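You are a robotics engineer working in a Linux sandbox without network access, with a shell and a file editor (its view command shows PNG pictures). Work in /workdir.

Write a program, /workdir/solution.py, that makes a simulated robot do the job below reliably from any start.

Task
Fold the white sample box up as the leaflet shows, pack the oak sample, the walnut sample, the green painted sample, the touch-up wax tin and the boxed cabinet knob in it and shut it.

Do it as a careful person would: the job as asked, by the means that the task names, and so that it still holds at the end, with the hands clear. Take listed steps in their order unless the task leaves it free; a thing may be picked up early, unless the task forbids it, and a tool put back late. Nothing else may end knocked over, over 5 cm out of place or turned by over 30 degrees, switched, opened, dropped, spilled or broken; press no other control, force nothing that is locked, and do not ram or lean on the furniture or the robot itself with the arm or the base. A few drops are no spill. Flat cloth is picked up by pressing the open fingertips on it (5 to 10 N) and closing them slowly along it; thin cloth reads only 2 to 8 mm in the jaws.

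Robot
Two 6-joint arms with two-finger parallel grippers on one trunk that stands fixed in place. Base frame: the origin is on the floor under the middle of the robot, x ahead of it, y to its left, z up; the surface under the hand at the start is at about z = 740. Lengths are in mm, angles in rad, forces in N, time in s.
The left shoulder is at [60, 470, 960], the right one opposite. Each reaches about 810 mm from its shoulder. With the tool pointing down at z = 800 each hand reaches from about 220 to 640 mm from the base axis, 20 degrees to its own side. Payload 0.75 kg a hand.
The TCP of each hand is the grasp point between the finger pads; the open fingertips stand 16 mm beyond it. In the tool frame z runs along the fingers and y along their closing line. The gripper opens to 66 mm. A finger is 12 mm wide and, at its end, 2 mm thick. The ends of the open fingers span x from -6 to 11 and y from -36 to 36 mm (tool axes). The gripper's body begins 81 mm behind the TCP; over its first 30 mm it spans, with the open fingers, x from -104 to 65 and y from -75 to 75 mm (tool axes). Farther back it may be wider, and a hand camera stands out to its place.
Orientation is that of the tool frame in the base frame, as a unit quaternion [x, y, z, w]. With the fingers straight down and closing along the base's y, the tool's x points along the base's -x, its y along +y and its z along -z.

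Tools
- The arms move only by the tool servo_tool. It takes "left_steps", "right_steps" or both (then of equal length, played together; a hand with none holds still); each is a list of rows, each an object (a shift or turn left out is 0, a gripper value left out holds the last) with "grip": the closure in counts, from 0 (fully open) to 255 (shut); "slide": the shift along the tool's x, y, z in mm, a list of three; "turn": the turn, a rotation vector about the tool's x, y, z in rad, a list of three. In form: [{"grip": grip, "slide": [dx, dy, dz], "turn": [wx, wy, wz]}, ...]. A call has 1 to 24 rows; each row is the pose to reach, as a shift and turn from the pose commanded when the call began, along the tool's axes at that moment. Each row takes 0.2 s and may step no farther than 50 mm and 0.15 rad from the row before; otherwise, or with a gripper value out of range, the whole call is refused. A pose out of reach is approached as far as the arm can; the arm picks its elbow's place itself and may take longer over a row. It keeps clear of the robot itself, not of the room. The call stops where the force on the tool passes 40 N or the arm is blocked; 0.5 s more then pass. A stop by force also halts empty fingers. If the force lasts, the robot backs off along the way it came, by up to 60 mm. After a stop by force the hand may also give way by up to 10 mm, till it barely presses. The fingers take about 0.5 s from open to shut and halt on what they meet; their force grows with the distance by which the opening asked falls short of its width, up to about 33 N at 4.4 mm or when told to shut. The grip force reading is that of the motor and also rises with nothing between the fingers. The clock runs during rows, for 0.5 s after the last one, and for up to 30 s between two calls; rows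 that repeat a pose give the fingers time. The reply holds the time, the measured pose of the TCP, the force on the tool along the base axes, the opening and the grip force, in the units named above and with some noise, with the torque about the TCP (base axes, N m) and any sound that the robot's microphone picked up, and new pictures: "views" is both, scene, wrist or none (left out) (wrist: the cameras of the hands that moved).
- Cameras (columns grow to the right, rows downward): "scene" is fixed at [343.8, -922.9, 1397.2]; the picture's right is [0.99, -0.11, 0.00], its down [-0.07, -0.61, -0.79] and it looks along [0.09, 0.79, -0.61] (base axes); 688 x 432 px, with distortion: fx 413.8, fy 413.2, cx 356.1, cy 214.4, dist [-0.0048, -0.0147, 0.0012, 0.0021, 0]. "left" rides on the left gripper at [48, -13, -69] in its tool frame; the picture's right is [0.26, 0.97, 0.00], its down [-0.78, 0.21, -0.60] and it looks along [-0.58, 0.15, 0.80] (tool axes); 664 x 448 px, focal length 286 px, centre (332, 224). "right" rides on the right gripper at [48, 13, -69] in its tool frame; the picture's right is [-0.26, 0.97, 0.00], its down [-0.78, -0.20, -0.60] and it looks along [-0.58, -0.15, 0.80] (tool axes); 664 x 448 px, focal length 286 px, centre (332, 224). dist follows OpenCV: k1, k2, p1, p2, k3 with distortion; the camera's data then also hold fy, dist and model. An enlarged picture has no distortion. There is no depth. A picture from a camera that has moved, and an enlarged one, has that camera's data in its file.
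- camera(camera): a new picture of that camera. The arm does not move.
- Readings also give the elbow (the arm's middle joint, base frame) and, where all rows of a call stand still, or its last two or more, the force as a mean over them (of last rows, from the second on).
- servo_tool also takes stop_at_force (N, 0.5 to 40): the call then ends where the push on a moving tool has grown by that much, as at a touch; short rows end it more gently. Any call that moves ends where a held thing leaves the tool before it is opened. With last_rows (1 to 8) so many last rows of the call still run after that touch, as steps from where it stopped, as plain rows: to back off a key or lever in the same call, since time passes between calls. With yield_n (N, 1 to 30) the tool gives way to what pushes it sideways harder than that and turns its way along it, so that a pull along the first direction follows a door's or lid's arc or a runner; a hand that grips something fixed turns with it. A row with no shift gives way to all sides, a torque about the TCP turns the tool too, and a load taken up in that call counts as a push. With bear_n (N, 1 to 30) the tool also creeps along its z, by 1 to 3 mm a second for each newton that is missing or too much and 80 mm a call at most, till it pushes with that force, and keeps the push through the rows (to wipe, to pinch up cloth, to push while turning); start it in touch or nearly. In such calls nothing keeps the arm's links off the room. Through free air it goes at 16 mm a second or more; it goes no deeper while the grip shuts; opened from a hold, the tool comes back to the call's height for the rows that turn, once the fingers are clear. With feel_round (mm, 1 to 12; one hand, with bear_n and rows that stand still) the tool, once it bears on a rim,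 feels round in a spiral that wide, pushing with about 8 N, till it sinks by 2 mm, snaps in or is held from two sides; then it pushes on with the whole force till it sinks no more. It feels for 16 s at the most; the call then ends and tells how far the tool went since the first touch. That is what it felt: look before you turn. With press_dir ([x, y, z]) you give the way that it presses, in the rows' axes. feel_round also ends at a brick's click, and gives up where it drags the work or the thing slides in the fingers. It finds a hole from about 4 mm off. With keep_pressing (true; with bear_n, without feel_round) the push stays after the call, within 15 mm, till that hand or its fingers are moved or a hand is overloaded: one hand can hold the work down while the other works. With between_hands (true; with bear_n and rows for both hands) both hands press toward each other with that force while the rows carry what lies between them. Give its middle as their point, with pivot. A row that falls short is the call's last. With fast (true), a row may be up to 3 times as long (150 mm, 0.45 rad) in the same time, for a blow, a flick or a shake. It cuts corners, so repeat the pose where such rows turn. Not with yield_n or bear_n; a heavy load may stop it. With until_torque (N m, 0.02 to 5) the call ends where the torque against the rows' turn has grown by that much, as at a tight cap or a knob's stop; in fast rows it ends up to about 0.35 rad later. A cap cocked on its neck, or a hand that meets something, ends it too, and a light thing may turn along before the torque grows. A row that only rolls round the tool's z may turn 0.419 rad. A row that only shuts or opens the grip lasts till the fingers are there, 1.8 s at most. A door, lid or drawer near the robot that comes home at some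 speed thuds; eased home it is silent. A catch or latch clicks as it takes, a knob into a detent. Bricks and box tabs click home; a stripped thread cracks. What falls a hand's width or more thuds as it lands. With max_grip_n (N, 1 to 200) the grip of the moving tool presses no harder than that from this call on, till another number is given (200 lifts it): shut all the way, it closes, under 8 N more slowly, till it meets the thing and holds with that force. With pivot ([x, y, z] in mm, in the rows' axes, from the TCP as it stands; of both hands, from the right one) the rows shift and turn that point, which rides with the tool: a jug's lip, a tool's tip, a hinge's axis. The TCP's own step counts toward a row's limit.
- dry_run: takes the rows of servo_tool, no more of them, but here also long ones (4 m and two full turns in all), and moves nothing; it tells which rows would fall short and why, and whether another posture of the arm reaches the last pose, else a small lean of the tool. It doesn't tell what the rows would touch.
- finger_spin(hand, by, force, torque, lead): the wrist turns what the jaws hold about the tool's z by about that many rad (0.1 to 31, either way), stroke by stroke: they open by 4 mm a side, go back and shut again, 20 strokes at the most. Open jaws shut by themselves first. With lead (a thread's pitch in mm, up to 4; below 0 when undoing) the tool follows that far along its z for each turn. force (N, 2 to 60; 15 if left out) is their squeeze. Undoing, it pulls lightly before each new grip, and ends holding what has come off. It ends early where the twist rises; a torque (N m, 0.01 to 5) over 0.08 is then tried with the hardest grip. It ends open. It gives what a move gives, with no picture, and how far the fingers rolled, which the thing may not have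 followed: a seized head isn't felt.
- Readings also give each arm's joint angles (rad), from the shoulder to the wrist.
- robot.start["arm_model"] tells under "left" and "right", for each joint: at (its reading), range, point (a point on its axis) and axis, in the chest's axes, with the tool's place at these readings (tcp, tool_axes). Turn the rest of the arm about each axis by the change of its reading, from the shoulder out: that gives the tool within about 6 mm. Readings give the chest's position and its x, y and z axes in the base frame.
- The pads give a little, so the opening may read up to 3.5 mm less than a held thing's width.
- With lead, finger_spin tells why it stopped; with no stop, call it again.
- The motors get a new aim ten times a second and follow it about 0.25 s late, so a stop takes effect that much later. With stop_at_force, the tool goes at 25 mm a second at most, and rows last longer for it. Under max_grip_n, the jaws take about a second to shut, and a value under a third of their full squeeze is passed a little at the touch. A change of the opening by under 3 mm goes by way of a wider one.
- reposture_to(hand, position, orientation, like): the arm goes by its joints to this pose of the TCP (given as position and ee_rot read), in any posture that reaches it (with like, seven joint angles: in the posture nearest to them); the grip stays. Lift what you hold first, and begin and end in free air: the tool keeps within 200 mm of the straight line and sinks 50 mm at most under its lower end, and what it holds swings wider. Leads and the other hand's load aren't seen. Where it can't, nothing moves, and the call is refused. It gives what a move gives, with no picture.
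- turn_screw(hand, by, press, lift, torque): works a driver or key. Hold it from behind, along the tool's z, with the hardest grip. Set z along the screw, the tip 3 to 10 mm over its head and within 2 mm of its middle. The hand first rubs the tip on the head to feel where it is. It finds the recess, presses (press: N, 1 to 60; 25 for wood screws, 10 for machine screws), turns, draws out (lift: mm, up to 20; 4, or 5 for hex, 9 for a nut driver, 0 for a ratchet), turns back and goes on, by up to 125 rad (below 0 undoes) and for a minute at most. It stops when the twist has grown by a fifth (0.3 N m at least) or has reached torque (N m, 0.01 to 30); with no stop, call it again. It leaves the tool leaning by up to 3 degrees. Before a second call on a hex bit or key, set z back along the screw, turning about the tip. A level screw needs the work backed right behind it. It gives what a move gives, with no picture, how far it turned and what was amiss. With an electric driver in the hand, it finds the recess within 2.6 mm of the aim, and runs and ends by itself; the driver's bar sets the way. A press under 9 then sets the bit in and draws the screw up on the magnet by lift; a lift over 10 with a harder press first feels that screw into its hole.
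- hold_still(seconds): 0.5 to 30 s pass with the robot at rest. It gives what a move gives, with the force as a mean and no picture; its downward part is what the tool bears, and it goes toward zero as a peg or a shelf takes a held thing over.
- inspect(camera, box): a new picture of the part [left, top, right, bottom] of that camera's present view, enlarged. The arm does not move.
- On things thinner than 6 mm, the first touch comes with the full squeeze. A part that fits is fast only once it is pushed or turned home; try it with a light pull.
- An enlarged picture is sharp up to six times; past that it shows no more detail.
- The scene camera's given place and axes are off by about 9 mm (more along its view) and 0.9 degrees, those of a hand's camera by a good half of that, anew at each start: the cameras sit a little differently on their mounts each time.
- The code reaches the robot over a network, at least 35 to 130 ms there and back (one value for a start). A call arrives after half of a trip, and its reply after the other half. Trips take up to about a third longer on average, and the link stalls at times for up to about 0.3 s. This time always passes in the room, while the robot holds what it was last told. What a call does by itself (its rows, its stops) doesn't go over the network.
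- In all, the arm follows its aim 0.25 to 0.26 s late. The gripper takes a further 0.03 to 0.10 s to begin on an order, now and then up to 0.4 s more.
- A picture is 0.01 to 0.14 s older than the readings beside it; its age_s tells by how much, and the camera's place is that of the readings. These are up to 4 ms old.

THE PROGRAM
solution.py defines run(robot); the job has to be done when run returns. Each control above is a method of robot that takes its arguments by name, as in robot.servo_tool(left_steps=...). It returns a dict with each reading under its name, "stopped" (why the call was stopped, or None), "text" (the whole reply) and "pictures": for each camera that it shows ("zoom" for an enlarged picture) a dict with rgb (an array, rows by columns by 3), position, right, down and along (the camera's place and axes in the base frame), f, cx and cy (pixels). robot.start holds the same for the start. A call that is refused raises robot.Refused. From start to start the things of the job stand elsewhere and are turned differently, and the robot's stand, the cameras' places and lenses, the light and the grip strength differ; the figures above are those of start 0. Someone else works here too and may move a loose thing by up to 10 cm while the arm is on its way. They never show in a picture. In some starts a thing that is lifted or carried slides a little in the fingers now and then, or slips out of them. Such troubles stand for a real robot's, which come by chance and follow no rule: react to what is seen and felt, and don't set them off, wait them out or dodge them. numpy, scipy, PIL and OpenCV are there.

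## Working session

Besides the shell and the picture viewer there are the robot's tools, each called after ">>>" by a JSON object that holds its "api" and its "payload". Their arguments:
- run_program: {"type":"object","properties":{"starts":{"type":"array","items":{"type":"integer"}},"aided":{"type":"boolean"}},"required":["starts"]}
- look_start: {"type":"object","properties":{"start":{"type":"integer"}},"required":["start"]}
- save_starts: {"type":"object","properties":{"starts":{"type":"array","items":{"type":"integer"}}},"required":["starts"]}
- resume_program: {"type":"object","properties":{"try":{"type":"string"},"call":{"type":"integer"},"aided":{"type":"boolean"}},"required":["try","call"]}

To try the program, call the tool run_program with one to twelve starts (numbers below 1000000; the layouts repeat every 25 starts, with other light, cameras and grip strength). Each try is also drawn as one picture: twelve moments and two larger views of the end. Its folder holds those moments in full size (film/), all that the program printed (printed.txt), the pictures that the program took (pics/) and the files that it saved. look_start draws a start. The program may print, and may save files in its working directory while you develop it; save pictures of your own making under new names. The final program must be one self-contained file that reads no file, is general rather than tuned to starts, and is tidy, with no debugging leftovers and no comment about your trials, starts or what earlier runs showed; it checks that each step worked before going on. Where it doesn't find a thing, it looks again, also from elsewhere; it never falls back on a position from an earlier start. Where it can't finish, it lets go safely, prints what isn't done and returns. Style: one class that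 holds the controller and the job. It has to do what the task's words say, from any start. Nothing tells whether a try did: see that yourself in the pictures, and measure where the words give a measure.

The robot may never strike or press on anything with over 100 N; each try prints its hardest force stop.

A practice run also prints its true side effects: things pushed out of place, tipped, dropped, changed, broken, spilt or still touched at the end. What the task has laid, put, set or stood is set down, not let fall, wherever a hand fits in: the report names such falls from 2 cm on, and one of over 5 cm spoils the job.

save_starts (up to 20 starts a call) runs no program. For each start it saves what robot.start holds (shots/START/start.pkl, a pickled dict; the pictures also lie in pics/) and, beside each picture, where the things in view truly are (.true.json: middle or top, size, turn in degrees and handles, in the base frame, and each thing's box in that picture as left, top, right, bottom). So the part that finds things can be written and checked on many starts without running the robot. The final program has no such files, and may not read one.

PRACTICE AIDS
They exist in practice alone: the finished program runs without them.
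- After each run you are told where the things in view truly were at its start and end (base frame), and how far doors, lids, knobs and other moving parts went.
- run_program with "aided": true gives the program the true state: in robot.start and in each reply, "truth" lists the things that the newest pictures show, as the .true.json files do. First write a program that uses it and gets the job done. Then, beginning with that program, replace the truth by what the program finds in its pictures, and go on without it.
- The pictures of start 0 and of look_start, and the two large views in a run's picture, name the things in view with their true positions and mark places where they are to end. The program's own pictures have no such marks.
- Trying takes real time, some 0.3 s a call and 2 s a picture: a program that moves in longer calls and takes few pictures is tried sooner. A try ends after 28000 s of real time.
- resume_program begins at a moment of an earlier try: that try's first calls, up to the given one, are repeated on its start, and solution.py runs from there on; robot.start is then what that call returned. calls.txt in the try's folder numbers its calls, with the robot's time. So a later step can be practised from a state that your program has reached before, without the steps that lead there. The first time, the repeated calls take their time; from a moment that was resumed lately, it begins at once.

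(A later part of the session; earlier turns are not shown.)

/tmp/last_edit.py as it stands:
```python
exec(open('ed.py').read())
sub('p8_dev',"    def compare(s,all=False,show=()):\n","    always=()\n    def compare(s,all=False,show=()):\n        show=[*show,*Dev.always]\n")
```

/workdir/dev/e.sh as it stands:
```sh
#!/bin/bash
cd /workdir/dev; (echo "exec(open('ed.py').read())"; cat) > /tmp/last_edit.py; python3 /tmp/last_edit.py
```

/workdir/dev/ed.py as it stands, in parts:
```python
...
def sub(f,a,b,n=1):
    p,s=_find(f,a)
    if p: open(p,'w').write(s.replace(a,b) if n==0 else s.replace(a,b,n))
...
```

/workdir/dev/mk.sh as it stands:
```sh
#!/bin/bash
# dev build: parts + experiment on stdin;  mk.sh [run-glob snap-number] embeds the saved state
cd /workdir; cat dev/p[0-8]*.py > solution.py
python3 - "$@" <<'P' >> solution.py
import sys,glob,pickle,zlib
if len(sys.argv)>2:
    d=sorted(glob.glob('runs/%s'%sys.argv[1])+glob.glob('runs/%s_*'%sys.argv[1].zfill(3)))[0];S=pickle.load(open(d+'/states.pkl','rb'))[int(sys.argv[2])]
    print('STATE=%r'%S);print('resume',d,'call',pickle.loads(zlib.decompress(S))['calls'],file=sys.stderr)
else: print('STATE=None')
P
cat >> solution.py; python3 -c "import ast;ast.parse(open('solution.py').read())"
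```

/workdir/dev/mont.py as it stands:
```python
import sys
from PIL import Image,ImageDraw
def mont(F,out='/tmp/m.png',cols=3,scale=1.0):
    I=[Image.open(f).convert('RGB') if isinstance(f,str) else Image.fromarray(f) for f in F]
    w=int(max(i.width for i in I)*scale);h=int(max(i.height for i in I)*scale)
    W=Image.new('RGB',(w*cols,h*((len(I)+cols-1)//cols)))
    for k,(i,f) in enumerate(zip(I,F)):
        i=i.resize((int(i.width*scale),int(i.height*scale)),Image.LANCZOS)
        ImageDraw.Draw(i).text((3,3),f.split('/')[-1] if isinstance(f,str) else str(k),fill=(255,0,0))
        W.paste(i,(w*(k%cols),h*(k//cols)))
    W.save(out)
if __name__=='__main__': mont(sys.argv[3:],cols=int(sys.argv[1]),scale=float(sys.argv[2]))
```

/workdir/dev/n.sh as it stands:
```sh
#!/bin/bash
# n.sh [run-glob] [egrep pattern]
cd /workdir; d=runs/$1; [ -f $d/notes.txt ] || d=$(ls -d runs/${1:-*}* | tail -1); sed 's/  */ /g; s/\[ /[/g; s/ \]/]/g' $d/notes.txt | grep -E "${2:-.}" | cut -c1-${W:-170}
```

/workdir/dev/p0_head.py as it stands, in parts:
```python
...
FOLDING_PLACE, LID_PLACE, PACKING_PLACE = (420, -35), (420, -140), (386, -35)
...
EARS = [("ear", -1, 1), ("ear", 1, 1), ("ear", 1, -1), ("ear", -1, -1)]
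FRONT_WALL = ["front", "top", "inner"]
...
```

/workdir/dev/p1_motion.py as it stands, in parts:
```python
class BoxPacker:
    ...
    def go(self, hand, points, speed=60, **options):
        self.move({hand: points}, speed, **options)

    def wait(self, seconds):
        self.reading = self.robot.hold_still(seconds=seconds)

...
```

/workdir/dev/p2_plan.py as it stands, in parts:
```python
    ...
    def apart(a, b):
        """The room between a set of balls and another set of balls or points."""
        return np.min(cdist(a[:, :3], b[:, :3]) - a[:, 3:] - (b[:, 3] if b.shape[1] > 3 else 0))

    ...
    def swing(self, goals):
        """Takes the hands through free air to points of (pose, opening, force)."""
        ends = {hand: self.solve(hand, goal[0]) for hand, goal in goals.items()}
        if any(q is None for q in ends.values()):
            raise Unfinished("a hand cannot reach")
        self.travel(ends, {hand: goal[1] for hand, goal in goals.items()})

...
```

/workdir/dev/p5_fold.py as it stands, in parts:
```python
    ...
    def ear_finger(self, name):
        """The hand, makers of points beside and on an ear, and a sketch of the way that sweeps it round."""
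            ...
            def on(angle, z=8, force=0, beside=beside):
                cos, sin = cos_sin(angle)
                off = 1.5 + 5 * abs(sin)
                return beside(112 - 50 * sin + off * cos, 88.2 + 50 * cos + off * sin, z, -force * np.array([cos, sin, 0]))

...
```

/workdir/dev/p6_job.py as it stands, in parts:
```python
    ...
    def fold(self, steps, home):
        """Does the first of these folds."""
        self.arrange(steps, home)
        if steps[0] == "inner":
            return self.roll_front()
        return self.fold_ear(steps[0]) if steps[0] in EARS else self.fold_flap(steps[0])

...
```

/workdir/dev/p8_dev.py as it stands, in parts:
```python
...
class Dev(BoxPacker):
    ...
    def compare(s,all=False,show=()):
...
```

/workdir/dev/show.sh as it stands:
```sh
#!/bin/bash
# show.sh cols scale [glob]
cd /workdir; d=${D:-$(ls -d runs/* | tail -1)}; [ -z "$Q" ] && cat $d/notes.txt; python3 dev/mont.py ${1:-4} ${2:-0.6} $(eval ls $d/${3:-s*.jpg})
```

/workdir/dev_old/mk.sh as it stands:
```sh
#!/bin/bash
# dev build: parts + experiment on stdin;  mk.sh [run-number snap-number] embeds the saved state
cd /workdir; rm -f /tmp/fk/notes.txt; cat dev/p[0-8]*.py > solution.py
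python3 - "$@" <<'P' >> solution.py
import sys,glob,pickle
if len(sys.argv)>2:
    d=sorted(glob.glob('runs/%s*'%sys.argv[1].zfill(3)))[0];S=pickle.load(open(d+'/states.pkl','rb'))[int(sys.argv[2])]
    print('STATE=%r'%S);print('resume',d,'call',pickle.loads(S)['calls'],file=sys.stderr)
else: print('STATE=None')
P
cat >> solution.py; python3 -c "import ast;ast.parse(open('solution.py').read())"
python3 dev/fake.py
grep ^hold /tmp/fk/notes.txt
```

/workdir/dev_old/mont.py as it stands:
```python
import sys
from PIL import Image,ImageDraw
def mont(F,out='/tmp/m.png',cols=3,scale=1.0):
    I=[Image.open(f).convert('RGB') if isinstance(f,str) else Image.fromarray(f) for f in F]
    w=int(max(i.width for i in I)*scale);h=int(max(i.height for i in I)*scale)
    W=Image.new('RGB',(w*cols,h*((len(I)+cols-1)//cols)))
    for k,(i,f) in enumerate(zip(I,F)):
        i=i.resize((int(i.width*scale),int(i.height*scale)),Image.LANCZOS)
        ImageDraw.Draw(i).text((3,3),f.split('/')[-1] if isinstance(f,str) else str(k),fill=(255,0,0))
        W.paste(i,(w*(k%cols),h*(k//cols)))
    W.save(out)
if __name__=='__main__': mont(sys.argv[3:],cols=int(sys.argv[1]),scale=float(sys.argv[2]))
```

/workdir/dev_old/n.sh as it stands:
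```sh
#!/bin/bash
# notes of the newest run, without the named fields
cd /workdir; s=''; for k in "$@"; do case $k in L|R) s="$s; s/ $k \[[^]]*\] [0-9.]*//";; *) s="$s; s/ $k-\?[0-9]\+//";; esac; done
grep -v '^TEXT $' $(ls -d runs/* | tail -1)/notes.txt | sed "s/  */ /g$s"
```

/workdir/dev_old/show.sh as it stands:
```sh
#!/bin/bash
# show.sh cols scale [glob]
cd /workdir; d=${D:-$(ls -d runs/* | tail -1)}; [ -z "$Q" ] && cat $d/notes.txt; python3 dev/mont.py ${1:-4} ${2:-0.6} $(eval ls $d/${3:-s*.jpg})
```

View /tmp/m.png

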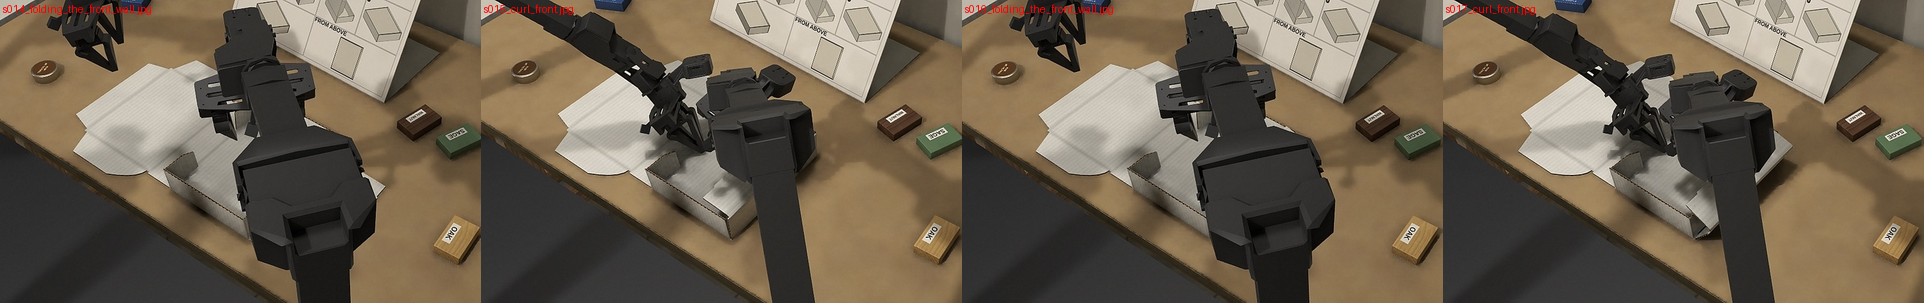

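```bash
cd /workdir/dev; grep -n "def compare" p8_dev.py; cat ed.py; ./e.sh <<'E'
sub('p8_dev',"    def compare(s,all=False,show=()):","    always=()\n    def compare(s,all=False,show=()):\n        show=[*show,*Dev.always]")
E
./mk.sh 076_start4 14 <<'E'
def run(robot):
    s=Dev(robot);s.limit=5;s.trace=['lock_front'];Dev.always=FRONT_WALL+EARS[2:]
    s.fold(['inner'],FOLDING_PLACE)
E
```

```text
47:    def compare(s,all=False,show=()):
import glob
def _find(f,a):
    for p in glob.glob('/workdir/dev/p%s*.py'%f)+sorted(glob.glob('/workdir/dev/p[0-6]*.py')):
        s=open(p).read()
        if a in s: return p,s
    print('NOT FOUND',f,a[:80]);return None,None
def sub(f,a,b,n=1):
    p,s=_find(f,a)
    if p: open(p,'w').write(s.replace(a,b) if n==0 else s.replace(a,b,n))
def cut(f,a,b,new=''):
    p,s=_find(f,a)
    if p:
        i=s.index(a);j=s.find(b,i+1) if b else len(s)
        if j<0: print('END NOT FOUND',f,b[:80])
        else: open(p,'w').write(s[:i]+new+s[j:])
NOT FOUND p8_dev     def compare(s,all=False,show=()):resume runs/076_start4 call 177
```

```bash
cd /workdir/dev; ./e.sh <<'E'
sub('8',"    def compare(s,all=False,show=()):","    always=()\n    def compare(s,all=False,show=()):\n        show=[*show,*Dev.always]")
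E
./mk.sh 076_start4 14 <<'E'
def run(robot):
    s=Dev(robot);s.limit=5;s.trace=['lock_front'];Dev.always=FRONT_WALL+EARS[2:]
    s.fold(['inner'],FOLDING_PLACE)
E
```

```text
resume runs/076_start4 call 177
```

>>> {"api": "resume_program", "payload": {"try": "076_start4", "call": 177, "aided": true}}

```text
start 4: the program crashed; ended at 424 s after 44 calls; force stops 1, the hardest at 40 N; side effects: sample box is still touched; sample box inner is still touched; picture: runs/079_start4/film.png
truly, at the start (base frame, mm): white sample box middle [438.0, 62.0, 741.0], turned -25.0 degrees; oak sample middle [494.0, -247.0, 749.0], turned -165.0 degrees; white sample box inside top [439.0, 64.0, 743.0], turned -25.0 degrees; walnut sample middle [664.0, -222.0, 749.0], turned 164.0 degrees; green painted sample middle [664.0, -306.0, 749.0], turned 155.0 degrees; touch-up wax tin middle [366.0, 465.0, 750.0], turned 21.0 degrees; boxed cabinet knob middle [630.0, 502.0, 752.0], turned -67.0 degrees; white sample box left back ear middle [361.0, 227.0, 741.0], turned to 0.0 degrees (shut 90.0, open 0.0); white sample box left lid wing middle [421.0, 331.0, 741.0], turned to 0.0 degrees (shut 90.0, open 0.0); white sample box back wall middle [488.0, 171.0, 741.0], turned to -0.0 degrees (shut 90.0, open 0.0); white sample box lid middle [536.0, 274.0, 741.0], turned to 0.0 degrees (shut 90.0, open 0.0); white sample box left side middle [312.0, 121.0, 741.0], turned to 0.0 degrees (shut 90.0, open 0.0); white sample box lid flap middle [582.0, 373.0, 741.0], turned to 0.0 degrees (shut 90.0, open 0.0); white sample box right lid wing middle [654.0, 223.0, 741.0], turned to 0.0 degrees (shut 90.0, open 0.0); white sample box right back ear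 middle [614.0, 111.0, 741.0], turned to 0.0 degrees (shut 90.0, open 0.0); white sample box left front ear middle [262.0, 14.0, 741.0], turned to -0.0 degrees (shut 90.0, open 0.0)
truly, at the end (base frame, mm): white sample box middle [410.0, -44.0, 741.0], turned -1.0 degrees; oak sample middle [472.0, -407.0, 749.0], turned -179.0 degrees; white sample box inside top [410.0, -43.0, 743.0], turned -1.0 degrees; walnut sample middle [664.0, -222.0, 749.0], turned 164.0 degrees; green painted sample middle [664.0, -306.0, 749.0], turned 155.0 degrees; touch-up wax tin middle [366.0, 465.0, 750.0], turned 21.0 degrees; boxed cabinet knob middle [630.0, 502.0, 752.0], turned -67.0 degrees; white sample box inner wall middle [408.0, -132.0, 798.0], turned to 77.3 degrees (shut 90.0, open 0.0); white sample box wall top middle [407.0, -160.0, 794.0], turned to 37.6 degrees (shut 90.0, open 0.0); white sample box back wall middle [413.0, 75.0, 742.0], turned to 0.1 degrees (shut 90.0, open 0.0); white sample box front wall middle [407.0, -148.0, 766.0], turned to 63.5 degrees (shut 90.0, open 0.0); white sample box left back ear middle [329.0, 43.0, 770.0], turned to 95.1 degrees (shut 90.0, open 0.0); white sample box left front ear middle [325.0, -131.0, 770.0], turned to 88.9 degrees (shut 90.0, open 0.0); white sample box left side middle [298.0, -41.0, 769.0], turned to 88.2 degrees (shut 90.0, open 0.0); white sample box right side middle [523.0, -47.0, 769.0], turned to 86.8 degrees (shut 90.0, open 0.0); white sample box lid middle [416.0, 189.0, 742.0], turned to -0.1 degrees (shut 90.0, open 0.0)
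truly, parts that move: white sample box left back ear turns from 90 (shut) to 0 (open) degrees: 0 at the start, -73.9 to 167.1 on the way, 95.1 at the end; white sample box left lid wing turns from 90 (shut) to 0 (open) degrees: 0 at the start, 0 to 0.3 on the way, 0.3 at the end; white sample box back wall turns from 90 (shut) to 0 (open) degrees: -0 at the start, -0 to 2.6 on the way, 0.1 at the end; white sample box lid turns from 90 (shut) to 0 (open) degrees: 0 at the start, -0.4 to 0 on the way, -0.1 at the end; white sample box left side turns from 90 (shut) to 0 (open) degrees: 0 at the start, 0 to 159.7 on the way, 88.2 at the end; white sample box lid flap turns from 90 (shut) to 0 (open) degrees: 0 at the start, 0 to 0.2 on the way, 0.2 at the end; white sample box right lid wing turns from 90 (shut) to 0 (open) degrees: 0 at the start, 0 to 0.5 on the way, 0.5 at the end; white sample box right back ear turns from 90 (shut) to 0 (open) degrees: 0 at the start, -27.8 to 156 on the way, 88.9 at the end
Traceback (most recent call last):
  File "solution.py", line 1836, in run
    s.fold(['inner'],FOLDING_PLACE)
    ~~~~~~^^^^^^^^^^^^^^^^^^^^^^^^^
  File "solution.py", line 1677, in fold
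    return self.roll_front()
           ~~~~~~~~~~~~~~~^^
  File "solution.py", line 1310, in roll_front
    self.lock_front()
    ~~~~~~~~~~~~~~~^^
  File "solution.py", line 1353, in lock_front
    self.go(hand, [wall(1, 18, 3, 10, opening=0), *[wall(1, 18, 3, 10, opening=40)] * 3, wall(1, 85, 0, 10, opening=40)])
    ~~~~~~~^^^^^^^^^^^^^^^^^^^^^^^^^^^^^^^^^^^^^^^^^^^^^^^^^^^^^^^^^^^^^^^^^^^^^^^^^^^^^^^^^^^^^^^^^^^^^^^^^^^^^^^^^^^^^^
  File "solution.py", line 486, in go
    self.move({hand: points}, speed, **options)
    ~~~~~~~~~^^^^^^^^^^^^^^^^^^^^^^^^^^^^^^^^^^
  File "solution.py", line 1769, in move
    super().move(ways,*a,**k);f=sys._getframe(1);by=(f.f_back if f.f_code.co_name=='go' else f).f_code.co_name
    ~~~~~~~~~~~~^^^^^^^^^^^^^
  File "solution.py", line 483, in move
    self.play(tracks, **options)
    ~~~~~~~~~^^^^^^^^^^^^^^^^^^^
  File "solution.py", line 1734, in play
    try: super().play(tracks,**k)
         ~~~~~~~~~~~~^^^^^^^^^^^^
  File "solution.py", line 465, in play
    raise Unfinished(f"a move ended early: {trouble}")
<run_path>.Unfinished: a move ended early: stopped in row 10 (left hand): the force on the tool passed its limit at 40 N (the readings are from after the stop); the commanded pose is now the measured one
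```

```bash
cd /workdir/dev; ./n.sh | sed 's/array//g'; Q=1 ./show.sh 4 0.6
```

```text
t360 v31 confi box 412 -39 -1.5 err 7.3 2.2 -0.0 LFE92/92 RFE87/87 FW0/0 WT0/0 IW0/0 ag 34/35
t379 force [23.1 36.] go pry
t383 v32 pry box 412 -41 -1.5 err 6.3 2.3 0.1 LFE92/92 RFE87/? FW0/-0 WT0/-0 IW8/7 ag 38/38
t394 #15 curl_front box 412 -41 -1.5 err 5.7 2.4 0.2 LFE92/96 RFE87/96 FW50/89 WT30/67 IW20/26
t402 #16 lock_front box 412 -41 -1.5 err 5.5 2.9 0.1 LFE92/98 RFE87/97 FW50/91 WT30/55 IW20/17
t402 (([2.2, 74. , 7.7]), 2.7) (([-5.3, -68.9, 53.8]), 63.6)
t403 #17 lock_front box 412 -41 -1.5 err 5.5 2.7 0.2 LFE92/104 RFE87/102 FW50/91 WT30/64 IW20/24
t403 (([2.3, 74. , 7.6]), 2.7) (([-3.7, -67.7, 44.8]), 60.1)
t404 #18 lock_front box 412 -41 -1.5 err 5.5 2.7 0.2 LFE92/100 RFE87/98 FW50/91 WT30/46 IW20/66
t404 (([2.4, 74. , 7.6]), 2.7) (([-2.3, -67.2, 34.8]), 54.6)
t406 #19 lock_front box 412 -41 -1.5 err 5.5 2.7 0.2 LFE92/90 RFE87/89 FW50/88 WT30/61 IW20/77
t406 (([2.3, 73.9, 7.6]), 2.5) (([-8.6, -71.7, 16.1]), 44.1)
t408 #20 lock_front box 412 -41 -1.5 err 4.7 2.8 -0.1 LFE92/90 RFE87/90 FW50/89 WT30/61 IW20/97
t408 (([2.8, 74.1, 8.1]), 2.7) (([-8. , -79. , 15.8]), 29.0)
t410 #21 lock_front box 412 -41 -1.5 err 2.0 1.5 -0.8 tilt3 LFE92/90 RFE87/90 FW50/90 WT30/65 IW20/115
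t410 (([4.4, 75.5, 8.1]), 2.7) (([-3.7, -86.8, 15.4]), 8.2)
t411 #22 lock_front box 412 -41 -1.5 err 2.0 1.5 -0.8 tilt2 LFE92/90 RFE87/90 FW50/90 WT30/62 IW20/118
t411 (([4.3, 75.3, 8.1]), 2.7) (([-3.9, -86.6, 13.8]), 8.6)
t413 #23 lock_front box 412 -41 -1.5 err 1.7 1.6 -0.6 tilt2 LFE92/90 RFE87/90 FW50/90 WT30/64 IW20/116
t413 (([4.6, 75.2, 8.1]), 2.7) (([-4.1, -87.5, 15.7]), 9.2)
t415 #24 lock_front box 412 -41 -1.5 err 1.7 1.6 -0.6 tilt2 LFE92/90 RFE87/90 FW50/90 WT30/61 IW20/119
t415 (([4.5, 75. , 8.1]), 2.7) (([-4.2, -86.8, 14.3]), 8.8)
t417 #25 lock_front box 412 -41 -1.5 err 1.7 1.6 -0.6 tilt2 LFE92/90 RFE87/90 FW50/90 WT30/62 IW20/118
t417 (([4.9, 75.2, 7.9]), 2.7) (([-4. , -87.6, 16.3]), 9.7)
t419 #26 lock_front box 412 -41 -1.5 err 1.7 1.6 -0.6 LFE92/90 RFE87/90 FW50/90 WT30/60 IW20/119
t419 (([4.9, 75. , 8.]), 2.7) (([-3.9, -86.8, 13.]), 8.6)
t421 #27 lock_front box 412 -41 -1.5 err 1.5 1.6 -0.6 tilt2 LFE92/90 RFE87/90 FW50/90 WT30/62 IW20/118
t421 (([5.2, 75.1, 7.9]), 2.9) (([-3.9, -87.5, 15.8]), 9.4)
t424 STOP a move ended early: stopped in row 10 (left hand): the force on the tool passed its limit at 40 N (the readings are from after the stop); the commanded pose is 
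```

```bash
cd /workdir/dev; ./e.sh <<'E'
sub('5',"wall(-38, 57, -10, 34, 0, 3)], 50)\n        self.wait(2)\n        self.go(hand, [wall(-34, 78","wall(-38, 57, -10, 34, 0, 3),\n                       wall(-38, 35, -10, 34, 0, 5)], 50)\n        self.wait(5)\n        self.go(hand, [wall(-34, 78")
sub('5',"wall(-40, 58, -10, 34)","wall(-40, 35, -10, 34), wall(-40, 70, -10, 34)")
E
./mk.sh 076_start4 14 <<'E'
def run(robot):
    s=Dev(robot);s.limit=5;s.trace=['lock_front'];Dev.always=FRONT_WALL
    s.fold(['inner'],FOLDING_PLACE)
E
```

```text
resume runs/076_start4 call 177
```

>>> {"api": "resume_program", "payload": {"try": "076_start4", "call": 177, "aided": true}}

```text
start 4: the program ran to its end; ended at 425 s after 40 calls; force stops 0; side effects: none; picture: runs/080_start4/film.png
truly, at the start (base frame, mm): white sample box middle [438.0, 62.0, 741.0], turned -25.0 degrees; oak sample middle [494.0, -247.0, 749.0], turned -165.0 degrees; white sample box inside top [439.0, 64.0, 743.0], turned -25.0 degrees; walnut sample middle [664.0, -222.0, 749.0], turned 164.0 degrees; green painted sample middle [664.0, -306.0, 749.0], turned 155.0 degrees; touch-up wax tin middle [366.0, 465.0, 750.0], turned 21.0 degrees; boxed cabinet knob middle [630.0, 502.0, 752.0], turned -67.0 degrees; white sample box left back ear middle [361.0, 227.0, 741.0], turned to 0.0 degrees (shut 90.0, open 0.0); white sample box left lid wing middle [421.0, 331.0, 741.0], turned to 0.0 degrees (shut 90.0, open 0.0); white sample box back wall middle [488.0, 171.0, 741.0], turned to -0.0 degrees (shut 90.0, open 0.0); white sample box lid middle [536.0, 274.0, 741.0], turned to 0.0 degrees (shut 90.0, open 0.0); white sample box left side middle [312.0,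 121.0, 741.0], turned to 0.0 degrees (shut 90.0, open 0.0); white sample box lid flap middle [582.0, 373.0, 741.0], turned to 0.0 degrees (shut 90.0, open 0.0); white sample box right lid wing middle [654.0, 223.0, 741.0], turned to 0.0 degrees (shut 90.0, open 0.0); white sample box right back ear middle [614.0, 111.0, 741.0], turned to 0.0 degrees (shut 90.0, open 0.0); white sample box left front ear middle [262.0, 14.0, 741.0], turned to -0.0 degrees (shut 90.0, open 0.0)
truly, at the end (base frame, mm): white sample box middle [408.0, -43.0, 741.0], turned -1.0 degrees; oak sample middle [472.0, -407.0, 749.0], turned -179.0 degrees; white sample box inside top [408.0, -41.0, 743.0], turned -1.0 degrees; walnut sample middle [664.0, -222.0, 749.0], turned 164.0 degrees; green painted sample middle [664.0, -306.0, 749.0], turned 155.0 degrees; touch-up wax tin middle [366.0, 465.0, 750.0], turned 21.0 degrees; boxed cabinet knob middle [630.0, 502.0, 752.0], turned -67.0 degrees; white sample box wall top middle [406.0, -131.0, 797.0], turned to 80.1 degrees (shut 90.0, open 0.0); white sample box inner wall middle [406.0, -128.0, 771.0], turned to 99.1 degrees (shut 90.0, open 0.0); white sample box front wall middle [406.0, -135.0, 769.0], turned to 89.6 degrees (shut 90.0, open 0.0); white sample box left back ear middle [328.0, 44.0, 769.0], turned to 95.2 degrees (shut 90.0, open 0.0); white sample box left side middle [297.0, -41.0, 769.0], turned to 90.5 degrees (shut 90.0, open 0.0); white sample box left lid wing middle [284.0, 196.0, 742.0], turned to 0.3 degrees (shut 90.0, open 0.0); white sample box lid middle [413.0, 190.0, 742.0], turned to -0.0 degrees (shut 90.0, open 0.0); white sample box back wall middle [410.0, 76.0, 742.0], turned to 0.0 degrees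 (shut 90.0, open 0.0); white sample box right back ear middle [492.0, 44.0, 770.0], turned to 89.2 degrees (shut 90.0, open 0.0)
truly, parts that move: white sample box left back ear turns from 90 (shut) to 0 (open) degrees: 0 at the start, 0 to 95.3 on the way, 95.2 at the end; white sample box left lid wing turns from 90 (shut) to 0 (open) degrees: 0 at the start, 0 to 0.3 on the way, 0.3 at the end; white sample box back wall turns from 90 (shut) to 0 (open) degrees: -0 at the start, -0 to 1.3 on the way, 0 at the end; white sample box lid turns from 90 (shut) to 0 (open) degrees: 0 at the start, -0.3 to 0 on the way, -0 at the end; white sample box left side turns from 90 (shut) to 0 (open) degrees: 0 at the start, 0 to 90.5 on the way, 90.5 at the end; white sample box lid flap turns from 90 (shut) to 0 (open) degrees: 0 at the start, 0 to 0 on the way, 0 at the end; white sample box right lid wing turns from 90 (shut) to 0 (open) degrees: 0 at the start, 0 to 0 on the way, 0 at the end; white sample box right back ear turns from 90 (shut) to 0 (open) degrees: 0 at the start, 0 to 89.3 on the way, 89.2 at the end
```

```bash
cd /workdir/dev; ./n.sh | sed 's/array//g'
```

```text
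t360 v31 confi box 412 -39 -1.4 err 6.9 2.3 0.0 FW0/0 WT0/0 IW0/0 ag 34/34
t379 force [23.3 32.4] go pry
t383 v32 pry box 413 -41 -1.6 err 6.6 2.4 0.1 FW0/-0 WT0/-0 IW8/6 ag 38/38
t398 #15 curl_front box 413 -41 -1.6 err 6.2 2.6 -0.0 LS85/90 FW50/89 WT30/97 IW20/29
t406 #16 lock_front box 413 -41 -1.6 err 6.2 2.6 -0.0 LS85/90 RFE87/95 FW50/91 WT30/62 IW20/14
t406 (([1.3, 74.4, 7.7]), 2.5) (([-4.3, -68.5, 52.2]), 63.8)
t407 #17 lock_front box 413 -41 -1.6 err 6.2 2.6 -0.0 LS85/90 RFE87/97 FW50/91 WT30/73 IW20/17
t407 (([1.3, 74.4, 7.6]), 2.7) (([-3.6, -67.8, 43.8]), 60.5)
t408 #18 lock_front box 413 -41 -1.6 err 6.0 2.6 -0.0 LS85/90 RFE87/94 FW50/90 WT30/94 IW20/26
t408 (([1.3, 74.4, 7.6]), 2.7) (([-4.4, -70.1, 28.4]), 49.1)
t410 #19 lock_front box 413 -41 -1.6 err 6.0 2.6 -0.0 LS85/90 RFE87/92 FW50/90 WT30/98 IW20/50
t410 (([1.3, 74.3, 7.6]), 2.7) (([-4.6, -76.5, 16.9]), 32.8)
t412 #20 lock_front box 413 -41 -1.6 err 6.0 2.6 -0.0 LS85/90 RFE87/92 FW50/90 WT30/98 IW20/60
t412 (([1.5, 74.4, 7.8]), 2.7) (([-4.4, -79.4, 18.4]), 26.5)
t414 #21 lock_front box 413 -41 -1.6 err 5.5 2.4 -0.3 LS85/90 FW50/89 WT30/84 IW20/82
t414 (([1.8, 74.3, 7.9]), 2.7) (([-3.7, -82.6, 19.6]), 20.2)
t416 #22 lock_front box 413 -41 -1.6 err 5.2 2.5 -0.1 LS85/90 FW50/90 WT30/70 IW20/110
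t416 (([1.9, 74.4, 7.8]), 2.7) (([-3.6, -88. , 17.]), 8.4)
t418 heard : click, click
t418 #23 lock_front box 413 -41 -1.6 err 4.7 2.2 -0.4 LS85/90 FW50/90 WT30/80 IW20/100
t418 (([2.3, 74.8, 7.5]), 2.9) (([-2.5, -89.1, 16.6]), 10.7)
t421 #24 lock_front box 413 -41 -1.6 err 4.5 2.2 -0.4 LS85/90 FW50/90 WT30/80 IW20/99
t421 (([2.4, 74.8, 7.8]), 2.7) (([-1.7, -88.6, 85.]), 39.9)
t425 v33 watch box 415 -41 -1.2 err 7.3 1.7 -0.1 FW90/90 WT83/80 IW97/99 ag 128/145
```

```bash
cd /workdir/dev; ./e.sh <<'E'
sub('6',"    def lift_lid(self):",'''    def nudge_ears(self):
        """Sets both back ears inside the back wall's crease, where they cannot jam the wall."""
        near, far = (self.ear_finger(ear)[2] for ear in EARS[:2])
        self.swing({self.back: near(55, 85)})
        self.go(self.back, [on(angle, 35) for on in (near, far) for angle in (55, 101, 101, 55)] + [far(55, 85)], 80)

    def lift_lid(self):''')
sub('6',"            self.lift_lid()\n","            self.nudge_ears()\n            self.lift_lid()\n")
sub('6',"""                    yield min(margin, 3 * self.apart(balls, obstacles) + 15, 15), place""","""                    room = min(self.apart(balls, obstacles), 12)
                    yield min(margin, 3 * room + 15, 15) + room / 3, place""")
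sub('0',"([(-52, 46)], [(0, 1)])","([(-46, 46)], [(0, 1)])")
E
./mk.sh <<'E'
def run(robot):
    s=Dev(robot);s.limit=5;s.run()
E
```

```text
(no output)
```

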